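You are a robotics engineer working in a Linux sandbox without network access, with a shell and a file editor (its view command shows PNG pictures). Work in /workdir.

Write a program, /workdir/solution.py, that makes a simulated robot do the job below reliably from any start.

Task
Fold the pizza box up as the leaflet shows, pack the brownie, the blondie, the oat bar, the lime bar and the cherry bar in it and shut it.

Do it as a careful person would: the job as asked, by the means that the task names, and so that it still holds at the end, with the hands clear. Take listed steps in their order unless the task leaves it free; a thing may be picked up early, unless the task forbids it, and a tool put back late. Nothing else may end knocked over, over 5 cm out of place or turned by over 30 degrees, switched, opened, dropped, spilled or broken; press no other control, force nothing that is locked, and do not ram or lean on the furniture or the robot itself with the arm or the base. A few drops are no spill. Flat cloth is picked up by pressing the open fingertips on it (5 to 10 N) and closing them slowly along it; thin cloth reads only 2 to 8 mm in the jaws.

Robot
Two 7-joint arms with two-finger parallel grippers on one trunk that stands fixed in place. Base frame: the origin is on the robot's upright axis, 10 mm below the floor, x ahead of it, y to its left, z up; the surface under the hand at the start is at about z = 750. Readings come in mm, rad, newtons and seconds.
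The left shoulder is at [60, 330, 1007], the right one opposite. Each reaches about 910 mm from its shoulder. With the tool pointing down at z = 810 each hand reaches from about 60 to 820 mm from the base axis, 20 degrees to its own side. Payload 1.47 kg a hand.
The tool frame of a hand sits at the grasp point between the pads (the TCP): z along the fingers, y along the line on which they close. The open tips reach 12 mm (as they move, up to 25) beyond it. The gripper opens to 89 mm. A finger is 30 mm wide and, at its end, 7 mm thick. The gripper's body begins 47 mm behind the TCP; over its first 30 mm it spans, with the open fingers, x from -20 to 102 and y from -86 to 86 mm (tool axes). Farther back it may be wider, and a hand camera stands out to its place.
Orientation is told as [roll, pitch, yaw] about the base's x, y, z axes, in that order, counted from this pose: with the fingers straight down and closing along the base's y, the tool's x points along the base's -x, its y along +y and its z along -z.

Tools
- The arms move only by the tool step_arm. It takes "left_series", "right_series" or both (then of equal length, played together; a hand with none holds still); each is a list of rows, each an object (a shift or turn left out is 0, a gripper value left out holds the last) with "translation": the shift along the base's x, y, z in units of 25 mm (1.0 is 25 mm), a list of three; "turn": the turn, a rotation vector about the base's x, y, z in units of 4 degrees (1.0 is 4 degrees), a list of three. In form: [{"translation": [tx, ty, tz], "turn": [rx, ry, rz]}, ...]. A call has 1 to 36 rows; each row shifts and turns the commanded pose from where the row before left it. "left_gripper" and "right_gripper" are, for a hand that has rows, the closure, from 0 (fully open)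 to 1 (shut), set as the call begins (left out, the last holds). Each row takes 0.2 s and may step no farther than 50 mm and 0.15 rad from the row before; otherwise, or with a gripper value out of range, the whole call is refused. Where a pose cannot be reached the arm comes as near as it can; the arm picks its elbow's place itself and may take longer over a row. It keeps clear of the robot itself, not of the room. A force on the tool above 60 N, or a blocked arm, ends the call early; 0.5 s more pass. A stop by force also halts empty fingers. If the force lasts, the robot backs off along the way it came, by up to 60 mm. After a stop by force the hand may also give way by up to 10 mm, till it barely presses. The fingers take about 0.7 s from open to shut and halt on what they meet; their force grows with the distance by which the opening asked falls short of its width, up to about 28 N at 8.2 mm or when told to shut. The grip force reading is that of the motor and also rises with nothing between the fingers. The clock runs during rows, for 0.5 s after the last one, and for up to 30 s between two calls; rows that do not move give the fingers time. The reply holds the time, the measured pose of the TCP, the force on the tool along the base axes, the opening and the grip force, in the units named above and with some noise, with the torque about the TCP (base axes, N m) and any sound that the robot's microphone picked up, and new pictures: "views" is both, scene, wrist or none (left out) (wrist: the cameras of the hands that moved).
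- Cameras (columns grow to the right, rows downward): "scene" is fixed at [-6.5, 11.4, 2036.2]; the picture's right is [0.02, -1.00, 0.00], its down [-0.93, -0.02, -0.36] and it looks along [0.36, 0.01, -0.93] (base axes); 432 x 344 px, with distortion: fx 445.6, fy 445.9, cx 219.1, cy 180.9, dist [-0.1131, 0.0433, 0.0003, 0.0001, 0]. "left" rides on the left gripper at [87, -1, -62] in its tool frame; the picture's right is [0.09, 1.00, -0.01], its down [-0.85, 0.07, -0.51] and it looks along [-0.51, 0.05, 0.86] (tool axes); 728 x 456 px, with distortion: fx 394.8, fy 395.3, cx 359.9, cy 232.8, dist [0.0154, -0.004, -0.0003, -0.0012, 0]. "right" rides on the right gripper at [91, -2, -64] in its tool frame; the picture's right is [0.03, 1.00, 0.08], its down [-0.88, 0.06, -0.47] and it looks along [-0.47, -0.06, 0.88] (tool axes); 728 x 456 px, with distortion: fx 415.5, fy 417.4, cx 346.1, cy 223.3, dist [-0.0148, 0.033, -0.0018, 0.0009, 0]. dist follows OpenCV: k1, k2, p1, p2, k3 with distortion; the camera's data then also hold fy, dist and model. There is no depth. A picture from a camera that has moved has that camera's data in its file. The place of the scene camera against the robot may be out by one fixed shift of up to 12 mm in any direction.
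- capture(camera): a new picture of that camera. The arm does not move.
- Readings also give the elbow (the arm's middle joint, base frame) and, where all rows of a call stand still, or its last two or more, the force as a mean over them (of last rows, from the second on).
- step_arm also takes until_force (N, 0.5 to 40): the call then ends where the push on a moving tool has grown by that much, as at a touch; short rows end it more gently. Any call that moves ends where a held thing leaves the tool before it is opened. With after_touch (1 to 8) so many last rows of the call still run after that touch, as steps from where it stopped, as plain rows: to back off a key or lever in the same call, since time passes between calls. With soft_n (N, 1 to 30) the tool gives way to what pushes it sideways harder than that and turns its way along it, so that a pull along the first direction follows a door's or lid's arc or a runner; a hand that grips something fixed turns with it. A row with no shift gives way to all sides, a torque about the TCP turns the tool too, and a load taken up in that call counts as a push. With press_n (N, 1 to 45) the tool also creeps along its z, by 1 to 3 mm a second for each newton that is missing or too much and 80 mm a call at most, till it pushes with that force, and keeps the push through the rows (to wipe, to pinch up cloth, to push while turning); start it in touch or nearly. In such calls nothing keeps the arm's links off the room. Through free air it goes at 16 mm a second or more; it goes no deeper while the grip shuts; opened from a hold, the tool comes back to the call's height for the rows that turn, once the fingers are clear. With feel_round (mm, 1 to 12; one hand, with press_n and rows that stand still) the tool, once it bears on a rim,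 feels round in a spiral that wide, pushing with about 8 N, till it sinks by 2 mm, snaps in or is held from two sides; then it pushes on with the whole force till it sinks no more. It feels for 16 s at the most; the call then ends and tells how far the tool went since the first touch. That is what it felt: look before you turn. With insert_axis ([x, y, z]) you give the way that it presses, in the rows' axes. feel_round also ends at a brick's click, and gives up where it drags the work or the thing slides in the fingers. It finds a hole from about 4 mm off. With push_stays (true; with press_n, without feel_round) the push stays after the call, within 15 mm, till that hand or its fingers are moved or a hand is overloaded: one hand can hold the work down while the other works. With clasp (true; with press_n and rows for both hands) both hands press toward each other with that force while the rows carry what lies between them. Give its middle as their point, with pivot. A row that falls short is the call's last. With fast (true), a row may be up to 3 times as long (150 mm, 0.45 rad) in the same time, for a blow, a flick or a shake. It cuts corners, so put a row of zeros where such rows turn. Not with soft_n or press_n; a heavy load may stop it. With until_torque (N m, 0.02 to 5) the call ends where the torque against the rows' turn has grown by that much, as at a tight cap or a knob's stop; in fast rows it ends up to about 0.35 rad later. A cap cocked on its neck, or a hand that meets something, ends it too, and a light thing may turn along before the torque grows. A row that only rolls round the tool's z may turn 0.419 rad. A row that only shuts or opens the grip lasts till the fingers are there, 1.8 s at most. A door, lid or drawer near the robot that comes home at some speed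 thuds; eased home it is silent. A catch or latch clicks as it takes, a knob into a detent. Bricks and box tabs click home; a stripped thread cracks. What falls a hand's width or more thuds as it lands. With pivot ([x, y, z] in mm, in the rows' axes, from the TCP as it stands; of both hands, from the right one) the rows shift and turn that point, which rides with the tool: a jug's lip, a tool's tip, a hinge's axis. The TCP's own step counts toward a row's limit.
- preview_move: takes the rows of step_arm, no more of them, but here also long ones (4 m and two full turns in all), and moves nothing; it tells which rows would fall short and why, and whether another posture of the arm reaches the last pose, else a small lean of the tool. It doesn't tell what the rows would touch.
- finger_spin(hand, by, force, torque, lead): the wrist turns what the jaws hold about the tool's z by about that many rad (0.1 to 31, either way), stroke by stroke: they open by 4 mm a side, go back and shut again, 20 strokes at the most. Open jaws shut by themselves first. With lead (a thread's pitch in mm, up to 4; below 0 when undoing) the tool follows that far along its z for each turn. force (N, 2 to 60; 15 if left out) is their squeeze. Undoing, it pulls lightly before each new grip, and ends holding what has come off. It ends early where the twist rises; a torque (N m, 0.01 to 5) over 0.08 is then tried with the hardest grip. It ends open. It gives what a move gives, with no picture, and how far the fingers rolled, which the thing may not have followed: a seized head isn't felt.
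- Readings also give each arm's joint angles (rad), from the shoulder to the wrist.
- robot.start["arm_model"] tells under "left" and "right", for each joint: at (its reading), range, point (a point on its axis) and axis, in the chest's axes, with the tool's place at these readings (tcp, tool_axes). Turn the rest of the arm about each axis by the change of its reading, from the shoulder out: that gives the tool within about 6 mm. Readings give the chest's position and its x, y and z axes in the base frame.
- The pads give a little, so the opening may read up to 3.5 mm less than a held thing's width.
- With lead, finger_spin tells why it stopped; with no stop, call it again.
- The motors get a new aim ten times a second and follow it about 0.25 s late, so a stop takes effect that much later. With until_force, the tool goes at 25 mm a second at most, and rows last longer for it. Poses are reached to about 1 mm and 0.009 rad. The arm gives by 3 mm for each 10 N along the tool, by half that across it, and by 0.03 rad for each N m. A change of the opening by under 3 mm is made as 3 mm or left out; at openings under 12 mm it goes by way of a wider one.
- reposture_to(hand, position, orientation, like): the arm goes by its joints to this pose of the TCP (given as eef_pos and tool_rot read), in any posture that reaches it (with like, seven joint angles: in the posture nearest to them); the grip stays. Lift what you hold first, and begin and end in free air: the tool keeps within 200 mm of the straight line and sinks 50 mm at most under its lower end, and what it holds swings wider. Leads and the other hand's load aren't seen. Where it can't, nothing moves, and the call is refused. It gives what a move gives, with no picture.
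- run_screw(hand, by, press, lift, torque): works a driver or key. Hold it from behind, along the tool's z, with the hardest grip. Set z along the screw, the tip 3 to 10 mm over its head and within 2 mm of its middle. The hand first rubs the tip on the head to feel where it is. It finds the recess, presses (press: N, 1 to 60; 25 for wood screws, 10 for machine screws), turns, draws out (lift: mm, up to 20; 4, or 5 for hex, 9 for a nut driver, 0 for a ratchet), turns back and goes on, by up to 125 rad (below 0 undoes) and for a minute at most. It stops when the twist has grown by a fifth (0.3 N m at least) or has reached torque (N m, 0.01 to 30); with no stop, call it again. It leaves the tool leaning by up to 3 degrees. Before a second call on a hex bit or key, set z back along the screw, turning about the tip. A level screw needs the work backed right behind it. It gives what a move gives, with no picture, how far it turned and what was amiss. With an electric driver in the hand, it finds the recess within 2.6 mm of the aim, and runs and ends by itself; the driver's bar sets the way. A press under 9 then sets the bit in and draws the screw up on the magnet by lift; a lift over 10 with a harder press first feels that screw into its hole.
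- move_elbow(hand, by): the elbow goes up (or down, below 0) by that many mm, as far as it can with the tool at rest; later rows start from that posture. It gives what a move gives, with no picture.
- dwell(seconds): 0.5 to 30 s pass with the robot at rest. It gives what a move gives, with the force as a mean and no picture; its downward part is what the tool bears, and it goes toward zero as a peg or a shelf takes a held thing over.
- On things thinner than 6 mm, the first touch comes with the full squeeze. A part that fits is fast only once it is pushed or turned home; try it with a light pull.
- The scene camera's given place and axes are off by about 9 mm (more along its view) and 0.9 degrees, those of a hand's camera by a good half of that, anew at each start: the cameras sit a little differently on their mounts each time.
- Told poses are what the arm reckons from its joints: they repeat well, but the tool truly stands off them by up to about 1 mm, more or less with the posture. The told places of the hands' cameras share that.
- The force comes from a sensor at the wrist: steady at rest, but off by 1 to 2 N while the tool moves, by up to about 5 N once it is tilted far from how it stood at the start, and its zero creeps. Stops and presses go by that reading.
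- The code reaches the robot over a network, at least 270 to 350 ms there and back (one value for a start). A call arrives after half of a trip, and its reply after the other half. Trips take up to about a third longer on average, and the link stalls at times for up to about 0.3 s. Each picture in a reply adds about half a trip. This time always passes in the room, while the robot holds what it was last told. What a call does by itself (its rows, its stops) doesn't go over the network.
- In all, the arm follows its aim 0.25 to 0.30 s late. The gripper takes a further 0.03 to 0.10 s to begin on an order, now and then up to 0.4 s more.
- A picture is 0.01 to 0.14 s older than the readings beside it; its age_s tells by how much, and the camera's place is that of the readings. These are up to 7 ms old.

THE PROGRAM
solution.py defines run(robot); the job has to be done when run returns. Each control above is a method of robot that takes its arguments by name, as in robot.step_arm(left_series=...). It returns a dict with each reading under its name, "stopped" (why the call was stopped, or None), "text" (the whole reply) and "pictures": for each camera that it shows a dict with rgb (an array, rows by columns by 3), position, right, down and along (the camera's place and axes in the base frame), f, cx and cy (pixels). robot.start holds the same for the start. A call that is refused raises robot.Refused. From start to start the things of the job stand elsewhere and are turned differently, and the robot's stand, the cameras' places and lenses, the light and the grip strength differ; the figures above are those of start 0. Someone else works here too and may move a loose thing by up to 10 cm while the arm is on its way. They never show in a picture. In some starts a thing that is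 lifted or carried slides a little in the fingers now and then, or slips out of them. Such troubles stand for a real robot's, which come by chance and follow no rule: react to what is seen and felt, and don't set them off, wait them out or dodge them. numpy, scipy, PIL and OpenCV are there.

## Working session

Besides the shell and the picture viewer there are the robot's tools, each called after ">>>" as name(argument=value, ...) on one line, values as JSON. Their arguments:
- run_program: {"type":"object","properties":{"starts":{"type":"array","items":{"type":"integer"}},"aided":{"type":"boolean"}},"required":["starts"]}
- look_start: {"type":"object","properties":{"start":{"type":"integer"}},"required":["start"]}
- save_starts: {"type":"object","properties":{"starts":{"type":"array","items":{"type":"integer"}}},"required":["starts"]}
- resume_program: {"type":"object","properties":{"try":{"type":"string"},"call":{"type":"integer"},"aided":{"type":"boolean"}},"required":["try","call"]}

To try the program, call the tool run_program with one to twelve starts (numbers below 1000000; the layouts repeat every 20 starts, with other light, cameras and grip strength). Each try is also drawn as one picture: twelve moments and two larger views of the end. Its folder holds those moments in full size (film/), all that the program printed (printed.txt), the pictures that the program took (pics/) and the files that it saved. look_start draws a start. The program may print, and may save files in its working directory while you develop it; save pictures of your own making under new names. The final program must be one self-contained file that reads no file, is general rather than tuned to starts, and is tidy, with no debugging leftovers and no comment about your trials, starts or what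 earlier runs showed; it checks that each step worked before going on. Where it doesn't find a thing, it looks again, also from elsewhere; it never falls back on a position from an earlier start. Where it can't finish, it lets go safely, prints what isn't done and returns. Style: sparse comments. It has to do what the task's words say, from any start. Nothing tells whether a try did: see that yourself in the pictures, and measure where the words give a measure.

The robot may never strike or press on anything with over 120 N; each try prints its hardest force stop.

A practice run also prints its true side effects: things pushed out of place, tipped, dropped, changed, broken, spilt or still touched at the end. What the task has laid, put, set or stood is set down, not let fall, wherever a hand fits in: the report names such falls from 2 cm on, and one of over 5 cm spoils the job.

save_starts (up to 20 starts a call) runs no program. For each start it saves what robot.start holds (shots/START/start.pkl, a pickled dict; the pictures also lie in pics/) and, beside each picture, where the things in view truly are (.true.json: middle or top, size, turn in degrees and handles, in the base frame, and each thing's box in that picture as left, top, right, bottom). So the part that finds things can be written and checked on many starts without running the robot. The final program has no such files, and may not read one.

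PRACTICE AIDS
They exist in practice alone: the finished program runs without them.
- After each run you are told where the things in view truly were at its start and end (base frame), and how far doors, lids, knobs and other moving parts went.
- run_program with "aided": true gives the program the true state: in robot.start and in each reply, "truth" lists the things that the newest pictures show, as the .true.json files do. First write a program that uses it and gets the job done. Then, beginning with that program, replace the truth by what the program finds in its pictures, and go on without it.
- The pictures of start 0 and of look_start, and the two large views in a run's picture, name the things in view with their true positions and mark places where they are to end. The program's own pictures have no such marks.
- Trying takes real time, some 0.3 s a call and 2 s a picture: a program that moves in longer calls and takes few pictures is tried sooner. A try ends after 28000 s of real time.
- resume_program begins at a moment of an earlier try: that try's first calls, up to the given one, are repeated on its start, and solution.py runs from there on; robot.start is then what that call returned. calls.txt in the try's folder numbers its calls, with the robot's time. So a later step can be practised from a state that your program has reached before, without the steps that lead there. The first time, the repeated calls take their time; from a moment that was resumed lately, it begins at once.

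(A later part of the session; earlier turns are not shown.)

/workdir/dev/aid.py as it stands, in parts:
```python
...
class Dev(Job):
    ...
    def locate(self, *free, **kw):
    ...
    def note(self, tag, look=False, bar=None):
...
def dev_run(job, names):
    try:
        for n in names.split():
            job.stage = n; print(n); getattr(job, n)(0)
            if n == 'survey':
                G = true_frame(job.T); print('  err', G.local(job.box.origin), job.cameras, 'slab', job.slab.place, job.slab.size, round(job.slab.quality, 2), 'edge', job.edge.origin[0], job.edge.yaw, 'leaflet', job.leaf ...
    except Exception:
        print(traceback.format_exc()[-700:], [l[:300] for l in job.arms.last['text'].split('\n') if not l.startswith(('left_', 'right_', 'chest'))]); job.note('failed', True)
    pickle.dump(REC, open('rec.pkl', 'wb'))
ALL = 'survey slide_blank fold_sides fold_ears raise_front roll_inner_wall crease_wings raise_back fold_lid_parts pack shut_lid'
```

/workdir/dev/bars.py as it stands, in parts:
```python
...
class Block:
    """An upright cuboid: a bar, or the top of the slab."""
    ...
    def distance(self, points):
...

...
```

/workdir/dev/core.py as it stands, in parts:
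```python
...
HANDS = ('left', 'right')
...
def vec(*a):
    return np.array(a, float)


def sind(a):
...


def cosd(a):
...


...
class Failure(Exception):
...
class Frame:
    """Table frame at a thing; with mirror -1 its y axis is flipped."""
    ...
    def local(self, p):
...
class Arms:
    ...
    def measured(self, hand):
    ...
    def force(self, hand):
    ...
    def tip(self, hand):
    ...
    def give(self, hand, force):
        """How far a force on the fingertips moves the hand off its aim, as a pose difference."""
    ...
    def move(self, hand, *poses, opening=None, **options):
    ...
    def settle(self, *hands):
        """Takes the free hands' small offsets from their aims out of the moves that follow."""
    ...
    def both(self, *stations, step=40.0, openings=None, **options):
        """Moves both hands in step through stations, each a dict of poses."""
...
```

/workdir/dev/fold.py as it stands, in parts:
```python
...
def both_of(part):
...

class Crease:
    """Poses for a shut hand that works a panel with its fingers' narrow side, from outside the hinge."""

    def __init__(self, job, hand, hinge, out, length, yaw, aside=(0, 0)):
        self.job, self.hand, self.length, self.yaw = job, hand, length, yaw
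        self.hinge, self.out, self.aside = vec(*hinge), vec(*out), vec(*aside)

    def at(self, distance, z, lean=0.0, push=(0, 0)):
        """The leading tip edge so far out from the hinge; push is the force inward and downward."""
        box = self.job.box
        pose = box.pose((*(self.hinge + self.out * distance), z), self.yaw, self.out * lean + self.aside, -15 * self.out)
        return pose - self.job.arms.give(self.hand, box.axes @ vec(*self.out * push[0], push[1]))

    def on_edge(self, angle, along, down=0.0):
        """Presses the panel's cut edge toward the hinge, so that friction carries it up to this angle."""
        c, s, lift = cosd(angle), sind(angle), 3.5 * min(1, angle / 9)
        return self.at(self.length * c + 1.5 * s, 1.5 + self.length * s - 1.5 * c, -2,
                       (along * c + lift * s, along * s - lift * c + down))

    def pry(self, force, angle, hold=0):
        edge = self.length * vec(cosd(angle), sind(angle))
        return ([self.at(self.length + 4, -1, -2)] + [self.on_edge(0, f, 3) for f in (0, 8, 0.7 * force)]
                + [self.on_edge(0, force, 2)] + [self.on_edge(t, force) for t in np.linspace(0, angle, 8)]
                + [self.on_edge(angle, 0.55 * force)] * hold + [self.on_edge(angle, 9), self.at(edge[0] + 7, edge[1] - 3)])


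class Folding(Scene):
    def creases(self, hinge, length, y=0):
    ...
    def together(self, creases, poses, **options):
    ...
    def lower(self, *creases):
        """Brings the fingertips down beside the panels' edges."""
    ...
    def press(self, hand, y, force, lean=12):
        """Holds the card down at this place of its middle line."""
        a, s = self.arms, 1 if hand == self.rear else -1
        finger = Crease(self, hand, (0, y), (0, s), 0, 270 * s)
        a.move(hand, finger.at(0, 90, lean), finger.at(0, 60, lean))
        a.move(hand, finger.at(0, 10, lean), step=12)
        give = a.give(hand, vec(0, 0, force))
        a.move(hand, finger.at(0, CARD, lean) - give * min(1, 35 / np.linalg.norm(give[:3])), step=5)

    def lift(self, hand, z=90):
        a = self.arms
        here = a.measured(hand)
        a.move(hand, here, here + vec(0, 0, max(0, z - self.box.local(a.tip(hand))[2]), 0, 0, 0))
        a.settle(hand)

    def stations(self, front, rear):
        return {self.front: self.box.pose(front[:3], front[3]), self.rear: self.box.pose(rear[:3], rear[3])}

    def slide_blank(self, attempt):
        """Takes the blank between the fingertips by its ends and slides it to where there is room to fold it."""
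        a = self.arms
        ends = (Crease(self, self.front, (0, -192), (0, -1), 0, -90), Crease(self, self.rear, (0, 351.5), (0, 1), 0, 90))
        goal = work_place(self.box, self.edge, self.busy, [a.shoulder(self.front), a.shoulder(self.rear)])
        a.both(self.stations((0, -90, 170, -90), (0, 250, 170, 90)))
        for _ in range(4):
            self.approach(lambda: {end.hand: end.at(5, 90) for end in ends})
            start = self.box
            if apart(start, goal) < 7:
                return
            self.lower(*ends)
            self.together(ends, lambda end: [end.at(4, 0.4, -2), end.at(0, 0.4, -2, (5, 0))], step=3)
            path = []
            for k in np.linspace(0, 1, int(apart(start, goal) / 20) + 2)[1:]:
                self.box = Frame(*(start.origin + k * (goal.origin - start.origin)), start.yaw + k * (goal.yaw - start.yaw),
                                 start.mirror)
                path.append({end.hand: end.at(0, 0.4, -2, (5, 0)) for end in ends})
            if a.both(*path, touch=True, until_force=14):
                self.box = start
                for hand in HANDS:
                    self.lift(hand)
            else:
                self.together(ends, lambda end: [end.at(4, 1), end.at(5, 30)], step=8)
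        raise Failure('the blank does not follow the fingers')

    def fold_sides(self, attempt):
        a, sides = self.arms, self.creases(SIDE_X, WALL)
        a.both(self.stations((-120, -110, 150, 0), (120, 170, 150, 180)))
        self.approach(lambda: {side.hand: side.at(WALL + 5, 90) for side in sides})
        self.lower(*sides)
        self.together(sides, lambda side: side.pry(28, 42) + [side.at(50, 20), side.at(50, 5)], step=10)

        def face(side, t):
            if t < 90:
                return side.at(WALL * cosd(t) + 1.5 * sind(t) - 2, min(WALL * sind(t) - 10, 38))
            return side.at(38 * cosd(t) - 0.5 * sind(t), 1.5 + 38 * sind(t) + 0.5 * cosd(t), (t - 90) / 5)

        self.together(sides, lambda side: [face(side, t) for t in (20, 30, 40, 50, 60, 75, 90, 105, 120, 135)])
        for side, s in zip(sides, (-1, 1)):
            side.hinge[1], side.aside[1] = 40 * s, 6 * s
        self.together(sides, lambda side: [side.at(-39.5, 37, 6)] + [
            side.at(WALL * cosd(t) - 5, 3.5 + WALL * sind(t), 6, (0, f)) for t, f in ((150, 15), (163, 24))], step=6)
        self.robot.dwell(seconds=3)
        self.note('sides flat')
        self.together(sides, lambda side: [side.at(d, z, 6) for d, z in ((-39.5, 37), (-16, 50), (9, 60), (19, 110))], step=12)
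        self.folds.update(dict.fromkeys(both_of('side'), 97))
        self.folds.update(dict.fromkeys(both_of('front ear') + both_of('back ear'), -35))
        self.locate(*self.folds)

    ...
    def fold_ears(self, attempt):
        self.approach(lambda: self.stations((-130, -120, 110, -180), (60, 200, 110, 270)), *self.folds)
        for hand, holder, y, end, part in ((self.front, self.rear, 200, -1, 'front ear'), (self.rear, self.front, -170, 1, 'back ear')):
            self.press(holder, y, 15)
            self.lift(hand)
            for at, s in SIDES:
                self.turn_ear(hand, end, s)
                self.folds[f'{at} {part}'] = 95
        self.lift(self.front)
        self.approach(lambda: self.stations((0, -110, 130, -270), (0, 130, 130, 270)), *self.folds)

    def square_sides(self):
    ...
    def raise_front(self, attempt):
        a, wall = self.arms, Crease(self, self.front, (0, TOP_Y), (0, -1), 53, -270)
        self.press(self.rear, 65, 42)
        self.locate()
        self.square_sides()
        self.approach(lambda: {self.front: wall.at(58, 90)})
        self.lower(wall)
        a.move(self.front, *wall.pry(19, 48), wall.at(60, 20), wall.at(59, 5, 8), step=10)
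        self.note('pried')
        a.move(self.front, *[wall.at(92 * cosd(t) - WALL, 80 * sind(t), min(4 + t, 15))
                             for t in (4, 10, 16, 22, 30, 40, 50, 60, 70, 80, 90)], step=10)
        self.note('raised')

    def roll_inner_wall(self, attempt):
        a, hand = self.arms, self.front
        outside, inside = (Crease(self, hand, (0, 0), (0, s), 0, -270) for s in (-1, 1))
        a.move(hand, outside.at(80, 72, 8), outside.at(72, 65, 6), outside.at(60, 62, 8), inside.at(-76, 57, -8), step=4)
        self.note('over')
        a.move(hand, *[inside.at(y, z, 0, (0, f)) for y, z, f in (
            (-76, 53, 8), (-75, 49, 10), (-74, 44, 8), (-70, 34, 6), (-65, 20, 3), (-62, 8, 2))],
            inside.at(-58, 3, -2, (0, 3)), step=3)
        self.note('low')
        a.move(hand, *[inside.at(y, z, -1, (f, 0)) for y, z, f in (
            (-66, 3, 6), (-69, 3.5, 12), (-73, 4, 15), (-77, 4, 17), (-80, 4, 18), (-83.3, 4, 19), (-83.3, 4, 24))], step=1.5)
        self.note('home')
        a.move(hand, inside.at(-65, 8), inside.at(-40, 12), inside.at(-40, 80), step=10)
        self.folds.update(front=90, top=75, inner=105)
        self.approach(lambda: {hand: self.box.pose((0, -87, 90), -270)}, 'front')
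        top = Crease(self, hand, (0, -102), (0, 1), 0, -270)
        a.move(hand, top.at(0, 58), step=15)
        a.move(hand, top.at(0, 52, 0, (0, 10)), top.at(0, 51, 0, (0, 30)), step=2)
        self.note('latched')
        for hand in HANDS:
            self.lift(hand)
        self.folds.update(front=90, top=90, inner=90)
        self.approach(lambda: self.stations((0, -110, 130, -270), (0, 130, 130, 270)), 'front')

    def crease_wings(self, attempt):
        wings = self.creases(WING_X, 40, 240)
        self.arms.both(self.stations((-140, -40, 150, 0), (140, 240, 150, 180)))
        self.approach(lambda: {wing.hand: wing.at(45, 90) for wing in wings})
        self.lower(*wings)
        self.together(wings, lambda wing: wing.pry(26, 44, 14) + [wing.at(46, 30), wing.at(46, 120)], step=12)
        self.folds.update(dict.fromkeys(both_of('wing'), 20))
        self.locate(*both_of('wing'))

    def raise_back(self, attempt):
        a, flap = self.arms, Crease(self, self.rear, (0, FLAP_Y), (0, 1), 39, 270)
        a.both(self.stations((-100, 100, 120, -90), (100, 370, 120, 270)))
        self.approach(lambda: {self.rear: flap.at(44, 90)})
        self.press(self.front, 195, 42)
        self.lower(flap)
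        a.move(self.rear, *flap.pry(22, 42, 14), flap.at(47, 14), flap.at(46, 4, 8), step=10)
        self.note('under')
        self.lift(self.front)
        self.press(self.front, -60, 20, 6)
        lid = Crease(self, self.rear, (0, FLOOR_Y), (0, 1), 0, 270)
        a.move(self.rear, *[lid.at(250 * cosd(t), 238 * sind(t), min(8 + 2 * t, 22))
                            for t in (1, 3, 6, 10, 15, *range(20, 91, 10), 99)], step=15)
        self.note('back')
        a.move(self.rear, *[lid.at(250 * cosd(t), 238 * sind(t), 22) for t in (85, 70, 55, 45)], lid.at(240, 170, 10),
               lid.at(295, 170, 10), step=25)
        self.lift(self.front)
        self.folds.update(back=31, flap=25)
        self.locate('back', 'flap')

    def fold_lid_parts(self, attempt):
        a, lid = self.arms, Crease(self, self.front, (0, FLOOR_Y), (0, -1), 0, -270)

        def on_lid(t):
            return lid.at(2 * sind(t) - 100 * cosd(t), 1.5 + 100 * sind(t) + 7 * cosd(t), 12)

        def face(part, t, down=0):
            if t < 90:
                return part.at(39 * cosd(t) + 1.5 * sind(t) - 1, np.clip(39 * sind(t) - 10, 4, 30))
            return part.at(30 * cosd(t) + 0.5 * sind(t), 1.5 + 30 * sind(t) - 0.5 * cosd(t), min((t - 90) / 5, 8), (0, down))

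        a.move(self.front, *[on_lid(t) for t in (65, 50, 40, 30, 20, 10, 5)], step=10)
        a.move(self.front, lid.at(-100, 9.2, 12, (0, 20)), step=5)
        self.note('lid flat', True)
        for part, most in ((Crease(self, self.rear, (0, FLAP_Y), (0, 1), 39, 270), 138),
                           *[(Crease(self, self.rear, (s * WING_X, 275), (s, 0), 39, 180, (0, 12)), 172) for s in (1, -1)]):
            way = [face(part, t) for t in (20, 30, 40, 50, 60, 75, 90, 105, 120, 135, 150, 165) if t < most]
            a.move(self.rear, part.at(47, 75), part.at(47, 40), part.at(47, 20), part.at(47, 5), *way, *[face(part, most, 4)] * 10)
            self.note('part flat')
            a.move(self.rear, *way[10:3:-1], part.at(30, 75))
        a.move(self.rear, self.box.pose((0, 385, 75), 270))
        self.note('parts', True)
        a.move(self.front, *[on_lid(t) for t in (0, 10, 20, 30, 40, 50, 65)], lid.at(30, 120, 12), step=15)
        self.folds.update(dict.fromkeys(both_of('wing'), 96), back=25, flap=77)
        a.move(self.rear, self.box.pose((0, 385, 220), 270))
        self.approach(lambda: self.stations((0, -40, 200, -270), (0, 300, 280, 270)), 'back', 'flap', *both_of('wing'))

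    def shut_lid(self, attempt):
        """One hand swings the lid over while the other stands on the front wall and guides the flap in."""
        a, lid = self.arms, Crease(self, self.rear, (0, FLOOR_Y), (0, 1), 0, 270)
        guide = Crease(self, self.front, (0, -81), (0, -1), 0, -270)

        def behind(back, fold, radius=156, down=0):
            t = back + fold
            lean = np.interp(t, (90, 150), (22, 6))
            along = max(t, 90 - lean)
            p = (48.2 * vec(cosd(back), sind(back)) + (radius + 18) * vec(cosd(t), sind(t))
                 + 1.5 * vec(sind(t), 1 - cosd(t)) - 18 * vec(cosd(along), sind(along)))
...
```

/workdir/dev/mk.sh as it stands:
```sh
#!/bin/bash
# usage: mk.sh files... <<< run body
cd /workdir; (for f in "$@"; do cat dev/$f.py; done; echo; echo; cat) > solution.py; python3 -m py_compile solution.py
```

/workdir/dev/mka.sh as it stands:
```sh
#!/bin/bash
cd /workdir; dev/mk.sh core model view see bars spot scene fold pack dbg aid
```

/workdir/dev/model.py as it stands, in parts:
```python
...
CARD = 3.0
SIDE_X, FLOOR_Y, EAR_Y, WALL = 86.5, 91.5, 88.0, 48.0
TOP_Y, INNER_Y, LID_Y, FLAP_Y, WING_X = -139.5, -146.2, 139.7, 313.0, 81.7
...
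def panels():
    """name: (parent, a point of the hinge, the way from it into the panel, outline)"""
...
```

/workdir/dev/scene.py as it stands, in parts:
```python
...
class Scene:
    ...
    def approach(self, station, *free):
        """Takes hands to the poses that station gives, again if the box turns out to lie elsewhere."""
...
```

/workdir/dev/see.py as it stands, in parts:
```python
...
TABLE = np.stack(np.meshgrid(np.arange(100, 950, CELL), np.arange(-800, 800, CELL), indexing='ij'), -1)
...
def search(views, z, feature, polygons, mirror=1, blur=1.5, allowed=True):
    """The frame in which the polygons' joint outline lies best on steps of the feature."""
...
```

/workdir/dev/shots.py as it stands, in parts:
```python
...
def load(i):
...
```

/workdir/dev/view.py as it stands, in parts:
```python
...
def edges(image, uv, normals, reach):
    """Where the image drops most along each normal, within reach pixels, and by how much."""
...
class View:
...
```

>>> run_program(starts=[21], aided=true)

```text
start 21: the program ran to its end; ended at 238 s after 112 calls; force stops 1, the hardest at 73 N; side effects: bake box roll is still touched; bake box inner is still touched; bake box back is still touched; picture: runs/073_start21/film.png
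truly, at the start (base frame, mm): pizza box middle [460.0, -171.0, 744.0], turned 29.0 degrees; brownie middle [628.0, -67.0, 766.0], turned 58.0 degrees; pizza box inside top [459.0, -169.0, 745.0], turned 29.0 degrees; blondie middle [602.0, 72.0, 765.0], turned 26.0 degrees; oat bar middle [655.0, -141.0, 765.0], turned 152.0 degrees; lime bar middle [612.0, 2.0, 766.0], turned 169.0 degrees; cherry bar middle [575.0, 146.0, 766.0], turned 109.0 degrees; pizza box right lid wing middle [438.0, 79.0, 744.0], turned to 0.0 degrees (shut 90.0, open 0.0); pizza box lid flap middle [300.0, 121.0, 744.0], turned to 0.0 degrees (shut 90.0, open 0.0); pizza box lid middle [351.0, 28.0, 744.0], turned to 0.0 degrees (shut 90.0, open 0.0); pizza box left side middle [362.0, -224.0, 744.0], turned to 0.0 degrees (shut 90.0, open 0.0); pizza box back wall middle [404.0, -69.0, 744.0], turned to -0.0 degrees (shut 90.0, open 0.0); pizza box right back ear middle [501.0, -17.0, 744.0], turned to 0.0 degrees (shut 90.0, open 0.0); pizza box front wall middle [515.0, -272.0, 744.0], turned to -0.0 degrees (shut 90.0, open 0.0); pizza box left back ear middle [307.0, -123.0, 744.0], turned to 0.0 degrees (shut 90.0, open 0.0); pizza box left front ear middle [419.0, -327.0, 744.0], turned to -0.0 degrees (shut 90.0, open 0.0)
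truly, at the end (base frame, mm): pizza box middle [400.0, -86.0, 744.0], turned 8.0 degrees; brownie middle [628.0, -67.0, 766.0], turned 58.0 degrees; pizza box inside top [400.0, -84.0, 745.0], turned 8.0 degrees; blondie middle [602.0, 72.0, 765.0], turned 26.0 degrees; oat bar middle [655.0, -141.0, 765.0], turned 152.0 degrees; lime bar middle [612.0, 2.0, 766.0], turned 169.0 degrees; cherry bar middle [575.0, 146.0, 766.0], turned 109.0 degrees; pizza box wall top middle [407.0, -136.0, 774.0], turned to 31.5 degrees (shut 90.0, open 0.0); pizza box inner wall middle [403.0, -109.0, 774.0], turned to 6.4 degrees (shut 90.0, open 0.0); pizza box back wall middle [385.0, 29.0, 744.0], turned to 0.0 degrees (shut 90.0, open 0.0); pizza box front wall middle [410.0, -158.0, 759.0], turned to 142.0 degrees (shut 90.0, open 0.0); pizza box right back ear middle [494.0, 43.0, 745.0], turned to 0.6 degrees (shut 90.0, open 0.0); pizza box left back ear middle [275.0, 14.0, 745.0], turned to 0.7 degrees (shut 90.0, open 0.0); pizza box right side middle [510.0, -71.0, 745.0], turned to 1.2 degrees (shut 90.0, open 0.0); pizza box left side middle [291.0, -101.0, 744.0], turned to 1.2 degrees (shut 90.0, open 0.0); pizza box right front ear middle [525.0, -187.0, 745.0], turned to 0.0 degrees (shut 90.0, open 0.0)
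truly, parts that move: pizza box right lid wing turns from 90 (shut) to 0 (open) degrees: 0 at the start, 0 to 0.1 on the way, 0.1 at the end; pizza box lid flap turns from 90 (shut) to 0 (open) degrees: 0 at the start, 0 to 0 on the way, 0 at the end; pizza box lid turns from 90 (shut) to 0 (open) degrees: 0 at the start, -0.1 to 0 on the way, -0.1 at the end; pizza box left side turns from 90 (shut) to 0 (open) degrees: 0 at the start, 0 to 16.2 on the way, 1.2 at the end; pizza box back wall turns from 90 (shut) to 0 (open) degrees: -0 at the start, -0 to 9.8 on the way, 0 at the end; pizza box right back ear turns from 90 (shut) to 0 (open) degrees: 0 at the start, 0 to 8.7 on the way, 0.6 at the end; pizza box front wall turns from 90 (shut) to 0 (open) degrees: -0 at the start, -0 to 142 on the way, 142 at the end; pizza box left back ear turns from 90 (shut) to 0 (open) degrees: 0 at the start, 0 to 8.5 on the way, 0.7 at the end
survey
  err [-0.6  0.5  0.8] ('left', 'right', 'scene') slab [612.4   8.1 754.8] [ 73.3 408.1   0. ] 0.83 edge 231.0 6.0 leaflet 728.3616241841488 5.0
slide_blank
  L4 t=54 ok 0.85 moved 2.2 err [0.6 1.9] -0.0 
  L5 t=72 ok 0.85 moved 1.8 err [0.6 1.5] -0.3 
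fold_sides
  L6 t=80 ok 0.97 moved 3.6 err [ 0.6 -0.3] -0.1 
  sides flat [-57.3 -45.4   4.2] F[0 0 1] [48.4 44.7  3.8] F[1 0 9] Ls=16 Rs=11 
  L7 t=107 ok 0.55 moved 10.0 err [ 0.2 -0.2] -0.1 
fold_ears
  L8 t=114 ok 0.64 moved 2.1 err [-0.9  0.4] -0.3 
  ear flat [-64.1 -52.7   8.8] F[-1  0  0] [  1.1 214.9   5.2] F[-1  1 28]  
  ear flat [ 63.3 -53.2   8.2] F[-1  0  0] [  1.2 214.9   5.2] F[-1  0 28]  
  ear flat [   2.5 -185.1    3.7] F[-3  0 27] [-64.2  53.4   8.3] F[0 0 0]  
  ear flat [   2.6 -185.1    3.7] F[-3  0 26] [63.5 53.5  8.5] F[0 0 0]  
  L9 t=188 ok 0.39 moved 4.3 err [-0.1  0.6] -0.2 
raise_front
  L10 t=196 ok 0.39 moved 0.4 err [0.1 0.6] -0.1 
  L11 t=210 ok 0.58 moved 1.5 err [0.4 0.1] -0.1 
  pried [  -0.  -213.5    2.8] F[0 0 0] [ 1.1 84.6  4.7] F[ 0  6 56] wt=8 iw=5 
  raised [  -0.2 -107.2   75.6] F[ 0 -3  0] [ 1.1 84.6  4.7] F[ 0  5 56] Lbe=8 Rbe=9 fw=73 bw=10 
roll_inner_wall
  over [ -0.1 -61.5  58.6] F[ 0 -1  1] [ 1.1 84.3  4.7] F[ 0  5 56] Lbe=0 Rbe=0 fw=122 bw=0 
       ^^^^^^^^^^^^^^^^^^^^^^^^^^^^^^^^^^^^^^
  File "solution.py", line 133, in move
    return self.both(*[{hand: pose} for pose in poses], openings={hand: opening}, **options)
           ~~~~~~~~~^^^^^^^^^^^^^^^^^^^^^^^^^^^^^^^^^^^^^^^^^^^^^^^^^^^^^^^^^^^^^^^^^^^^^^^^
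  File "solution.py", line 152, in both
    return self.play(paths, openings, **options)
           ~~~~~~~~~^^^^^^^^^^^^^^^^^^^^^^^^^^^^
  File "solution.py", line 129, in play
    raise Failure(self.last['stopped'] or 'a pose is out of reach')
<run_path>.Failure: stopped in row 22 (right hand): the force on the tool passed its limit at 73 N (the readings are from after the stop); the commanded pose is now the measured one
 ['time_s: 236.6', "right joints allow a turn about the tool's z of: [1.92, -4.887]", 'stops so far: 1, the hardest at 73 N', 'stopped in row 22 (right hand): the force on the tool passed its limit at 73 N (the readings are from after the stop); the commanded pose is now the measured one']
  failed [  8.2 -49.1  33.1] F[0 0 8] [ 3.2 84.6  5.5] F[1 0 4] Ls=1 Rs=1 fw=142 wt=32 iw=6
```

```bash
cd /workdir && python3 - <<'EOF'
s=open('dev/fold.py').read()
s=s.replace('''        a.move(hand, finger.at(0, 10, lean), step=12)''','''        z = CARD + 30 * sind(lean)
        a.move(hand, finger.at(0, z + 7, lean), step=12)''').replace("finger.at(0, CARD, lean) - give","finger.at(0, z, lean) - give").replace("finger = Crease(self, hand, (0, y), (0, s)","finger = Crease(self, hand, (0, y - 30 * s), (0, s)")
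open('dev/fold.py','w').write(s)
s=open('dev/aid.py').read()
s=s.replace("print(traceback.format_exc()[-700:], [l[:300] for l in job.arms.last['text'].split('\\n') if not l.startswith(('left_', 'right_', 'chest'))])","print('FAILED', repr(e)[:300], [(f.name, f.lineno) for f in traceback.extract_tb(e.__traceback__)], [l[:400] for l in job.arms.last['text'].split('\\n') if 'reach' in l])").replace("except Exception:","except Exception as e:")
s+='''

def restore(robot, r):
    j = Dev(robot); a = j.arms; s = r['state']
    a.aim = {h: a.aim[h] - a.give(h, a.force(h)) for h in HANDS}
    j.mounts = {c: vec(*m) for c, m in r['mounts'].items()}; j.folds = dict(r['folds']); j.box = Frame(*r['box'])
    j.front, j.rear = HANDS[::-j.box.mirror]
    j.edge, j.leaflet, j.slab, j.cameras = Frame(*s['edge']), Frame(*s['leaflet']), Block(*s['slab']), s['cameras']
    j.packed = [Block(*b) for b in s['packed']]; j.busy = np.float32(4 * (j.slab.distance(TABLE) < 2))
    return j
'''
open('dev/aid.py','w').write(s)
EOF
cat > dev/st.py <<'EOF'
# usage: st.py run index -> STATE literal on stdout; the call number of that look on stderr
import sys,pickle,re,numpy as np
np.set_printoptions(legacy='1.25')
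r=pickle.load(open(f'/workdir/runs/{sys.argv[1]}/rec.pkl','rb'))[int(sys.argv[2])]
print('STATE =',repr(dict(state=r['state'],folds=r['folds'],box=r['box'],mounts={c:m.tolist() for c,m in r['mounts'].items()})))
L=open(f'/workdir/runs/{sys.argv[1]}/calls.txt').read().split('\n')
print(r['stage'],r['time'],[l[:70] for l in L if (m:=re.search(r'([\d.]+) ?s',l)) and abs(float(m[1])-r['time'])<1.3],file=sys.stderr)
EOF
cat >> dev/lab.py <<'EOF'
def views_of(r,mounts=None):
    out=[]
    for c,s in r['shots']:
        s=dict(s,pictures={k:dict(p,rgb=cv2.imdecode(p['rgb'],1)) for k,p in s['pictures'].items()})
        out.append(View(c,s,(mounts or r['mounts'])[c]))
    return out
EOF
head -3 runs/073_start21/calls.txt; (python3 dev/st.py 073_start21 6; cat <<'EOF'
def run(robot):
    j = restore(robot, STATE); a = j.arms; j.locate()
    sides = j.creases(SIDE_X, WALL); j.lower(*sides); j.note('low')
    for h in HANDS: print(h, np.round(a.last[h + '_joint angles'], 2).tolist(), a.give(h, vec(28, 0, 0)))
    P = [s.pry(28, 42) for s in sides]
    for k in range(len(P[0]) - 3):
        a.both({s.hand: p[k] for s, p in zip(sides, P)}, step=10); j.note('p%d' % k)
EOF
) | dev/mka.sh
```

```text
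1 1.4 s reposture_to
2 2.9 s reposture_to
3 4.5 s step_armfold_sides 79.9 ['37 79.9 s step_arm', '38 80.2 s capture', '39 80.6 s capture', '40 81.1 s capture']
```

>>> resume_program(try="073_start21", call=37, aided=true)

```text
start 21: the program ran to its end; ended at 106 s after 30 calls; force stops 0; side effects: bake box right side is still touched; bake box left side is still touched; picture: runs/074_start21/film.png
truly, at the start (base frame, mm): pizza box middle [460.0, -171.0, 744.0], turned 29.0 degrees; brownie middle [628.0, -67.0, 766.0], turned 58.0 degrees; pizza box inside top [459.0, -169.0, 745.0], turned 29.0 degrees; blondie middle [602.0, 72.0, 765.0], turned 26.0 degrees; oat bar middle [655.0, -141.0, 765.0], turned 152.0 degrees; lime bar middle [612.0, 2.0, 766.0], turned 169.0 degrees; cherry bar middle [575.0, 146.0, 766.0], turned 109.0 degrees; pizza box right lid wing middle [438.0, 79.0, 744.0], turned to 0.0 degrees (shut 90.0, open 0.0); pizza box lid flap middle [300.0, 121.0, 744.0], turned to 0.0 degrees (shut 90.0, open 0.0); pizza box lid middle [351.0, 28.0, 744.0], turned to 0.0 degrees (shut 90.0, open 0.0); pizza box left side middle [362.0, -224.0, 744.0], turned to 0.0 degrees (shut 90.0, open 0.0); pizza box back wall middle [404.0, -69.0, 744.0], turned to -0.0 degrees (shut 90.0, open 0.0); pizza box right back ear middle [501.0, -17.0, 744.0], turned to 0.0 degrees (shut 90.0, open 0.0); pizza box front wall middle [515.0, -272.0, 744.0], turned to -0.0 degrees (shut 90.0, open 0.0); pizza box left back ear middle [307.0, -123.0, 744.0], turned to 0.0 degrees (shut 90.0, open 0.0); pizza box left front ear middle [419.0, -327.0, 744.0], turned to -0.0 degrees (shut 90.0, open 0.0)
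truly, at the end (base frame, mm): pizza box middle [386.0, -96.0, 744.0], turned 7.0 degrees; brownie middle [628.0, -67.0, 766.0], turned 58.0 degrees; pizza box inside top [386.0, -94.0, 745.0], turned 7.0 degrees; blondie middle [602.0, 72.0, 765.0], turned 26.0 degrees; oat bar middle [655.0, -141.0, 765.0], turned 152.0 degrees; lime bar middle [612.0, 2.0, 766.0], turned 169.0 degrees; cherry bar middle [575.0, 146.0, 766.0], turned 109.0 degrees; pizza box right side middle [492.0, -83.0, 757.0], turned to 31.2 degrees (shut 90.0, open 0.0); pizza box left side middle [280.0, -108.0, 757.0], turned to 32.6 degrees (shut 90.0, open 0.0); pizza box left back ear middle [266.0, 7.0, 757.0], turned to 0.0 degrees (shut 90.0, open 0.0); pizza box right back ear middle [479.0, 31.0, 756.0], turned to 0.0 degrees (shut 90.0, open 0.0); pizza box right front ear middle [506.0, -200.0, 756.0], turned to 0.0 degrees (shut 90.0, open 0.0); pizza box left front ear middle [293.0, -225.0, 757.0], turned to 0.0 degrees (shut 90.0, open 0.0); marble slab middle [614.0, 9.0, 749.0], turned -76.0 degrees; pizza box front wall middle [399.0, -211.0, 744.0], turned to 0.2 degrees (shut 90.0, open 0.0); pizza box back wall middle [372.0, 19.0, 744.0], turned to 0.0 degrees (shut 90.0, open 0.0)
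truly, parts that move: pizza box right lid wing turns from 90 (shut) to 0 (open) degrees: 0 at the start, 0 to 0 on the way, 0 at the end; pizza box lid flap turns from 90 (shut) to 0 (open) degrees: 0 at the start, 0 to 0 on the way, 0 at the end; pizza box lid turns from 90 (shut) to 0 (open) degrees: 0 at the start, 0 to 0 on the way, -0 at the end; pizza box left side turns from 90 (shut) to 0 (open) degrees: 0 at the start, 0 to 32.6 on the way, 32.6 at the end; pizza box back wall turns from 90 (shut) to 0 (open) degrees: -0 at the start, -0.1 to -0 on the way, 0 at the end; pizza box right back ear turns from 90 (shut) to 0 (open) degrees: 0 at the start, 0 to 0 on the way, 0 at the end; pizza box front wall turns from 90 (shut) to 0 (open) degrees: -0 at the start, -0 to 0.4 on the way, 0.2 at the end; pizza box left back ear turns from 90 (shut) to 0 (open) degrees: 0 at the start, 0 to 0 on the way, 0 at the end
  L0 t=80 ok 0.97 moved 3.5 err [ 0.6 -0.1] -0.1 
  low [-155.3    0.     6.5] F[0 0 0] [154.6   0.7   6.1] F[0 0 0]  
left [0.7, 0.78, 0.0, 1.48, -0.01, 0.88, 0.81] [21.   6.6  8.7 -2.6  0.3  1. ]
right [0.75, -0.19, 0.17, 2.93, 0.08, 0.4, -2.4] [13.1  5.6  5.5 -1.9 -1.1 -0.6]
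  p0 [-151.9    0.7    0.2] F[0 0 2] [153.   -0.1   0.2] F[0 1 2]  
  p1 [-150.1   -0.7    0.2] F[-1  1  4] [149.3  -0.3   0.3] F[2 0 3]  
  p2 [-150.1   -0.7    0.2] F[-9  0  4] [149.    0.1   0.3] F[9 0 3]  
  p3 [-150.    -0.8    0.2] F[-20  -1   5] [148.9   0.1   0.3] F[20  0  3]  
  p4 [-150.    -0.6    0.2] F[-29  -1   5] [148.9  -0.2   0.4] F[28  0  3]  
  p5 [-150.1   -0.3    0.3] F[-28   0   2] [148.6  -1.    0.4] F[28  0  1]  
  p6 [-150.1   -0.9    3.9] F[-28   0   0] [148.   -0.5   4.6] F[28  0  0] Ls=5 Rs=6 
  p7 [-149.3   -0.8    8.4] F[-28   0   0] [147.5  -0.3   8.8] F[28  0  1] Ls=10 Rs=10 
  p8 [-149.5   -2.2   11.8] F[-29   0   1] [146.1   1.2  11.9] F[29  0  2] Ls=14 Rs=14 
  p9 [-148.5   -2.1   16.9] F[-29   0   4] [144.7   2.2  15.4] F[29  0  3] Ls=21 Rs=18 
  p10 [-146.6   -1.9   21.2] F[-29  -1   7] [143.3   2.2  19.7] F[28  1  6] Ls=27 Rs=24 
  p11 [-143.9   -1.6   25.7] F[-29   0  11] [140.6   2.2  25.1] F[27  1 10] Ls=32 Rs=31
```

```bash
cd /workdir
python3 - <<'EOF'
s=open('dev/fold.py').read()
s=s.replace("3.5 * min(1, angle / 9)","5.5 * min(1, angle / 9)")
open('dev/fold.py','w').write(s)
EOF
(python3 dev/st.py 073_start21 6; cat <<'EOF'
def run(robot):
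    j = restore(robot, STATE); a = j.arms
    def test(cs, N, rate, top=24):
        j.approach(lambda: {c.hand: c.at(c.length + 5, 90) for c in cs})
        j.lower(*cs)
        j.together(cs, lambda c: [c.at(c.length + 4, -1, -2), c.on_edge(0, 0, 3), c.on_edge(0, 8, 3), c.on_edge(0, N, 3), c.on_edge(0, N, 2)] + [c.on_edge(t, N) for t in np.arange(0, top + .1, rate)], step=5)
        j.note('N%d rate %d' % (N, rate))
        ok = all(np.hypot(*a.force(c.hand)[:2]) > N / 2 for c in cs)
        if ok:
            robot.dwell(seconds=2.5); j.note('dwelt')
            j.together(cs, lambda c: [c.on_edge(top, 8), c.at(c.length + 5, c.length * sind(top))], step=10); j.note('free')
        for c in cs: j.lift(c.hand)
        return ok
    for cs in (j.creases(SIDE_X, WALL), j.creases(WING_X, 40, 240)):
        for N in (18, 23, 28, 34, 40):
            if test(cs, N, 3): break
        a.both(j.stations((-140, -40, 150, 0), (140, 240, 150, 180)))
EOF
) 2>/dev/null | dev/mka.sh
```

```text
(no output)
```

>>> resume_program(try="073_start21", call=37, aided=true)

```text
start 21: the program ran to its end; ended at 130 s after 30 calls; force stops 0; side effects: none; picture: runs/075_start21/film.png
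truly, at the start (base frame, mm): pizza box middle [460.0, -171.0, 744.0], turned 29.0 degrees; brownie middle [628.0, -67.0, 766.0], turned 58.0 degrees; pizza box inside top [459.0, -169.0, 745.0], turned 29.0 degrees; blondie middle [602.0, 72.0, 765.0], turned 26.0 degrees; oat bar middle [655.0, -141.0, 765.0], turned 152.0 degrees; lime bar middle [612.0, 2.0, 766.0], turned 169.0 degrees; cherry bar middle [575.0, 146.0, 766.0], turned 109.0 degrees; pizza box right lid wing middle [438.0, 79.0, 744.0], turned to 0.0 degrees (shut 90.0, open 0.0); pizza box lid flap middle [300.0, 121.0, 744.0], turned to 0.0 degrees (shut 90.0, open 0.0); pizza box lid middle [351.0, 28.0, 744.0], turned to 0.0 degrees (shut 90.0, open 0.0); pizza box left side middle [362.0, -224.0, 744.0], turned to 0.0 degrees (shut 90.0, open 0.0); pizza box back wall middle [404.0, -69.0, 744.0], turned to -0.0 degrees (shut 90.0, open 0.0); pizza box right back ear middle [501.0, -17.0, 744.0], turned to 0.0 degrees (shut 90.0, open 0.0); pizza box front wall middle [515.0, -272.0, 744.0], turned to -0.0 degrees (shut 90.0, open 0.0); pizza box left back ear middle [307.0, -123.0, 744.0], turned to 0.0 degrees (shut 90.0, open 0.0); pizza box left front ear middle [419.0, -327.0, 744.0], turned to -0.0 degrees (shut 90.0, open 0.0)
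truly, at the end (base frame, mm): pizza box middle [387.0, -96.0, 744.0], turned 6.0 degrees; brownie middle [628.0, -67.0, 766.0], turned 58.0 degrees; pizza box inside top [387.0, -95.0, 746.0], turned 6.0 degrees; blondie middle [602.0, 72.0, 765.0], turned 26.0 degrees; oat bar middle [655.0, -141.0, 765.0], turned 152.0 degrees; lime bar middle [612.0, 2.0, 766.0], turned 169.0 degrees; cherry bar middle [575.0, 146.0, 766.0], turned 109.0 degrees; pizza box right lid wing middle [465.0, 142.0, 744.0], turned to 1.4 degrees (shut 90.0, open 0.0); pizza box left side middle [277.0, -107.0, 744.0], turned to 1.1 degrees (shut 90.0, open 0.0); pizza box left front ear middle [288.0, -224.0, 745.0], turned to 0.3 degrees (shut 90.0, open 0.0); pizza box right back ear middle [486.0, 29.0, 744.0], turned to 0.0 degrees (shut 90.0, open 0.0); pizza box lid middle [365.0, 129.0, 744.0], turned to -0.0 degrees (shut 90.0, open 0.0); pizza box left back ear middle [266.0, 8.0, 744.0], turned to 0.0 degrees (shut 90.0, open 0.0); pizza box front wall middle [398.0, -212.0, 744.0], turned to 0.4 degrees (shut 90.0, open 0.0); pizza box lid flap middle [355.0, 234.0, 744.0], turned to 0.5 degrees (shut 90.0, open 0.0); pizza box wall top middle [401.0, -239.0, 744.0], turned to 0.2 degrees (shut 90.0, open 0.0)
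truly, parts that move: pizza box right lid wing turns from 90 (shut) to 0 (open) degrees: 0 at the start, 0 to 2.7 on the way, 1.4 at the end; pizza box lid flap turns from 90 (shut) to 0 (open) degrees: 0 at the start, 0 to 0.5 on the way, 0.5 at the end; pizza box lid turns from 90 (shut) to 0 (open) degrees: 0 at the start, -0.1 to 0 on the way, -0 at the end; pizza box left side turns from 90 (shut) to 0 (open) degrees: 0 at the start, 0 to 12.1 on the way, 1.1 at the end; pizza box back wall turns from 90 (shut) to 0 (open) degrees: -0 at the start, -1 to 0.1 on the way, 0 at the end; pizza box right back ear turns from 90 (shut) to 0 (open) degrees: 0 at the start, 0 to 0 on the way, 0 at the end; pizza box front wall turns from 90 (shut) to 0 (open) degrees: -0 at the start, -0.3 to 0.4 on the way, 0.4 at the end; pizza box left back ear turns from 90 (shut) to 0 (open) degrees: 0 at the start, 0 to 0.1 on the way, 0 at the end
  L0 t=82 ok 0.97 moved 3.5 err [ 0.5 -0. ] -0.1 
  N18 rate 3 [-149.    -2.1   17.6] F[-23   0   0] [148.5   3.5  18.3] F[23  1  0] Ls=9 Rs=10 
  dwelt [-149.    -2.1   17.6] F[-23   0   0] [148.5   3.5  18.3] F[23  1  0] Ls=12 Rs=13 
  free [-154.3   -0.8   19.4] F[0 0 0] [154.4   0.6  19.7] F[0 0 0] Ls=1 Rs=1 
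  L1 t=107 ok 0.93 moved 1.1 err [0.6 0.5] -0.0 
  N18 rate 3 [-138.1  239.    14.1] F[-23   0  -1] [134.7 240.   16.5] F[23  0  0] Lw=2 Rw=3 
  dwelt [-138.1  239.    14.1] F[-23   0  -1] [134.7 240.   16.5] F[23  0  0]  
  free [-142.   239.8   16.1] F[0 0 0] [141.6 240.1  16.9] F[0 0 0]
```

```bash
cd /workdir
python3 - <<'EOF'
s=open('dev/fold.py').read()
a=s.index("class Crease"); b=s.index("    def lift(self")
s=s[:a]+'''class Finger:
    """Poses for a shut hand that works with its fingers' narrow side, on a line out from a hinge of the box."""

    def __init__(self, job, hand, hinge, out, yaw, length=0.0, aside=(0, 0)):
        self.job, self.hand, self.length, self.yaw = job, hand, length, yaw
        self.hinge, self.out, self.aside = vec(*hinge), vec(*out), vec(*aside)

    def at(self, distance, z, lean=0.0, push=(0, 0)):
        """The tip's inner edge so far out from the hinge; push is the force inward and downward."""
        box = self.job.box
        pose = box.pose((*(self.hinge + self.out * distance), z), self.yaw, self.out * lean + self.aside, -15 * self.out)
        give = self.job.arms.give(self.hand, box.axes @ vec(*self.out * push[0], push[1]))
        return pose - give * 35 / max(35, np.linalg.norm(give[:3]))

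    def beside(self, z):
        return self.at(self.length + 5, z)

    def on_edge(self, angle, force, down=0.0):
        """Presses the panel's cut edge toward the hinge, so that friction carries it up to this angle."""
        c, s, lift = cosd(angle), sind(angle), 5 * min(1, angle / 9)
        return self.at(self.length * c + 1.5 * s, 1.5 + self.length * s - 1.5 * c, -2,
                       (force * c + lift * s, force * s - lift * c + down))

    def on_face(self, angle, down=0.0):
        """Pushes the raised panel from outside."""
        c, s, radius = cosd(angle), sind(angle), self.length - 9.5
        if angle >= 90:
            return self.at(radius * c, 1.5 + radius * s, min((angle - 90) / 5, 8), (0, down))
        below, lean, push = (np.interp(angle, (12, 30, 50, 80), v) for v in ((7, 9, 12, 12), (3, 8, 6, 0), (12, 10, 5, 4)))
        return self.at(self.length * c + 1.5 * s, np.clip(self.length * s - below, 2.5, radius), lean, (push, 0))

    def sweep(self, start, end):
        return [self.on_face(t) for t in (12, 20, 30, 40, 50, 60, *range(75, 180, 15)) if start <= t <= end]

    def push(self):
        """The force with which the hand pushes inward and downward."""
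        force = self.job.arms.force(self.hand) @ self.job.box.axes
        return vec(force[:2] @ self.out, force[2])


class Folding(Scene):
    def across(self, x, y, length=0.0):
        return Finger(self, self.front, (-x, y), (-1, 0), 0, length), Finger(self, self.rear, (x, y), (1, 0), 180, length)

    def from_front(self, y, length=0.0):
        return Finger(self, self.front, (0, y), (0, -1), -270, length)

    def from_rear(self, y, length=0.0):
        return Finger(self, self.rear, (0, y), (0, 1), 270, length)

    def together(self, fingers, poses, **options):
        paths = {finger.hand: poses(finger) for finger in fingers}
        return self.arms.both(*[dict(zip(paths, station)) for station in zip(*paths.values())], **options)

    def hover(self, *fingers):
        self.approach(lambda: {finger.hand: finger.beside(90) for finger in fingers})

    def lower(self, *fingers):
        """Brings the fingertips down beside the panels' edges."""
        self.together(fingers, lambda finger: [finger.beside(70), finger.beside(42)], step=20)
        self.together(fingers, lambda finger: [finger.beside(7)], until_force=6)
        self.arms.settle(*[finger.hand for finger in fingers])

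    def press(self, finger, force, lean=10):
        z = CARD + 30 * sind(lean)
        self.arms.move(finger.hand, finger.at(0, 90, lean), finger.at(0, 60, lean))
        self.arms.move(finger.hand, finger.at(0, z + 7, lean), step=12)
        self.arms.move(finger.hand, finger.at(0, z, lean, (0, force)), step=5)

    def pry(self, panel, holder, angle=40, force=30):
        """Lifts a flat panel by its edge till a finger fits under it. The holder stays down."""
        a = self.arms
        for _ in range(3):
            self.hover(panel, holder)
            self.press(holder, 48)
            self.lower(panel)
            a.move(panel.hand, panel.at(panel.length + 4, -1, -2), *[panel.on_edge(0, f, 3) for f in (0, 8, force)],
                   *[panel.on_edge(t, force) for t in range(0, angle + 1, 4)], step=6)
            carried = panel.push()[0] > 3
            self.note('pry')
            a.move(panel.hand, *[panel.on_edge(angle, 0.7 * force)] * 6, panel.on_edge(angle, 9),
                   panel.at(panel.length, panel.length * sind(angle) - 5), panel.beside(14), step=8)
            if carried:
                return
            self.lift(*HANDS)
            force += 4
        raise Failure('a panel does not come up off the table')

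'''+s[b:]
a=s.index("    def lift(self"); b=s.index("    def stations(self")
s=s[:a]+'''    def lift(self, *hands, z=90):
        a = self.arms
        here = {hand: a.measured(hand) for hand in hands}
        a.both(here, {hand: here[hand] + vec(0, 0, max(0, z - self.box.local(a.tip(hand))[2]), 0, 0, 0) for hand in hands})
        a.settle(*hands)

'''+s[b:]
s=s.replace("Crease(self, self.front, (0, -192), (0, -1), 0, -90), Crease(self, self.rear, (0, 351.5), (0, 1), 0, 90)","Finger(self, self.front, (0, -192), (0, -1), -90), Finger(self, self.rear, (0, 351.5), (0, 1), 90)")
s=s.replace("self.approach(lambda: {end.hand: end.at(5, 90) for end in ends})","self.hover(*ends)")
s=s.replace('''                for hand in HANDS:
                    self.lift(hand)
''','''                self.lift(*HANDS)
''').replace('''        for hand in HANDS:
            self.lift(hand)
''','''        self.lift(*HANDS)
''')
a=s.index("    def fold_sides"); b=s.index("        for side, s in zip(sides, (-1, 1)):")
s=s[:a]+'''    def fold_sides(self, attempt):
        a, sides = self.arms, self.across(SIDE_X, 0, WALL)
        a.both(self.stations((-120, -110, 150, 0), (120, 170, 150, 180)))
        for side, holder, name in zip(sides, self.across(35, 0)[::-1], both_of('side')):
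            self.pry(side, holder)
            a.move(side.hand, side.at(WALL + 4, 2.5, 3), *side.sweep(12, 90))
            self.note('side up')
            a.move(side.hand, side.on_face(60), side.beside(40))
            self.lift(*HANDS)
            self.folds[name] = 45
        self.hover(*sides)
        self.together(sides, lambda side: [side.beside(z) for z in (60, 40, 20, 8)] + side.sweep(30, 135))
'''+s[b:]
s=s.replace('''        for hand, holder, y, end, part in ((self.front, self.rear, 200, -1, 'front ear'), (self.rear, self.front, -170, 1, 'back ear')):
            self.press(holder, y, 15)''','''        for hand, holder, end, part in ((self.front, self.from_rear(170), -1, 'front ear'),
                                        (self.rear, self.from_front(-140), 1, 'back ear')):
            self.press(holder, 25)''')
s=s.replace('''Crease(self, self.front, (0, TOP_Y), (0, -1), 53, -270)
        self.press(self.rear, 65, 42)
        self.locate()
        self.square_sides()
        self.approach(lambda: {self.front: wall.at(58, 90)})
        self.lower(wall)
        a.move(self.front, *wall.pry(19, 48), wall.at(60, 20), wall.at(59, 5, 8), step=10)''','''self.from_front(TOP_Y, 53)
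        self.press(self.from_rear(35), 40)
        self.square_sides()
        self.lift(self.rear)
        self.pry(wall, self.from_rear(35), 44, 22)
        a.move(self.front, wall.at(59, 5, 8), step=10)''')
s=s.replace("Crease(self, hand, (0, 0), (0, s), 0, -270)","Finger(self, hand, (0, 0), (0, s), -270)").replace("Crease(self, hand, (0, -102), (0, 1), 0, -270)","Finger(self, hand, (0, -102), (0, 1), -270)")
a=s.index("    def crease_wings"); b=s.index("        a.move(self.rear, *[lid.at(250 * cosd(t), 238 * sind(t), min(8")
s=s[:a]+'''    def crease_wings(self, attempt):
        self.arms.both(self.stations((-140, -40, 150, 0), (140, 240, 150, 180)))
        for wing, holder, name in zip(self.across(WING_X, 240, 40), self.across(35, 240)[::-1], both_of('wing')):
            self.pry(wing, holder, 44)
            self.lift(*HANDS)
            self.folds[name] = 20

    def raise_back(self, attempt):
        a, flap, lid = self.arms, self.from_rear(FLAP_Y, 39), self.from_rear(FLOOR_Y)
        a.both(self.stations((-100, 100, 120, -90), (100, 370, 120, 270)))
        self.pry(flap, self.from_front(225), 44)
        a.move(self.rear, flap.at(46, 4, 8), step=10)
        self.note('under')
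        self.lift(self.front)
        self.press(self.from_front(-30), 20, 6)
'''+s[b:]
s=s.replace("Crease(self, self.front, (0, FLOOR_Y), (0, -1), 0, -270)","self.from_front(FLOOR_Y)")
a=s.index("        def face(part"); b=s.index("        a.move(self.front, *[on_lid(t) for t in (65")
s=s[:a]+s[b:]
a=s.index("        for part, most in"); b=s.index("        a.move(self.rear, self.box.pose((0, 385, 75), 270))")
s=s[:a]+'''        wings = [Finger(self, self.rear, (s * WING_X, 275), (s, 0), 180, 40, (0, 12)) for s in (1, -1)]
        for part, most in zip([self.from_rear(FLAP_Y, 39)] + wings, (138, 172, 172)):
            a.move(self.rear, *[part.at(47, z) for z in (75, 40, 20, 10, 3)], *part.sweep(12, most), *[part.on_face(most, 4)] * 10)
            self.note('part flat')
            a.move(self.rear, *part.sweep(60, most - 10)[::-1], part.at(30, 75))
'''+s[b:]
s=s.replace("Crease(self, self.rear, (0, FLOOR_Y), (0, 1), 0, 270)","self.from_rear(FLOOR_Y)").replace("Crease(self, self.front, (0, -81), (0, -1), 0, -270)","self.from_front(-81)")
assert 'Crease' not in s
open('dev/fold.py','w').write(s)
s=open('dev/aid.py').read()
s=s.replace("            if n == 'survey':","            if n in WANT and not WANT[n](job.told): raise Failure('truth says %s failed %s' % (n, job.told))\n            if n == 'survey':")
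s+='''
WANT = dict(fold_sides=lambda t: min(t.get('Ls', 0), t.get('Rs', 0)) > 75, roll_inner_wall=lambda t: t.get('wt', 0) + t.get('iw', 0) > 170)
'''
open('dev/aid.py','w').write(s)
EOF
dev/mka.sh <<'EOF'
def run(robot):
    dev_run(Dev(robot), ALL)
EOF
```

```text
(no output)
```

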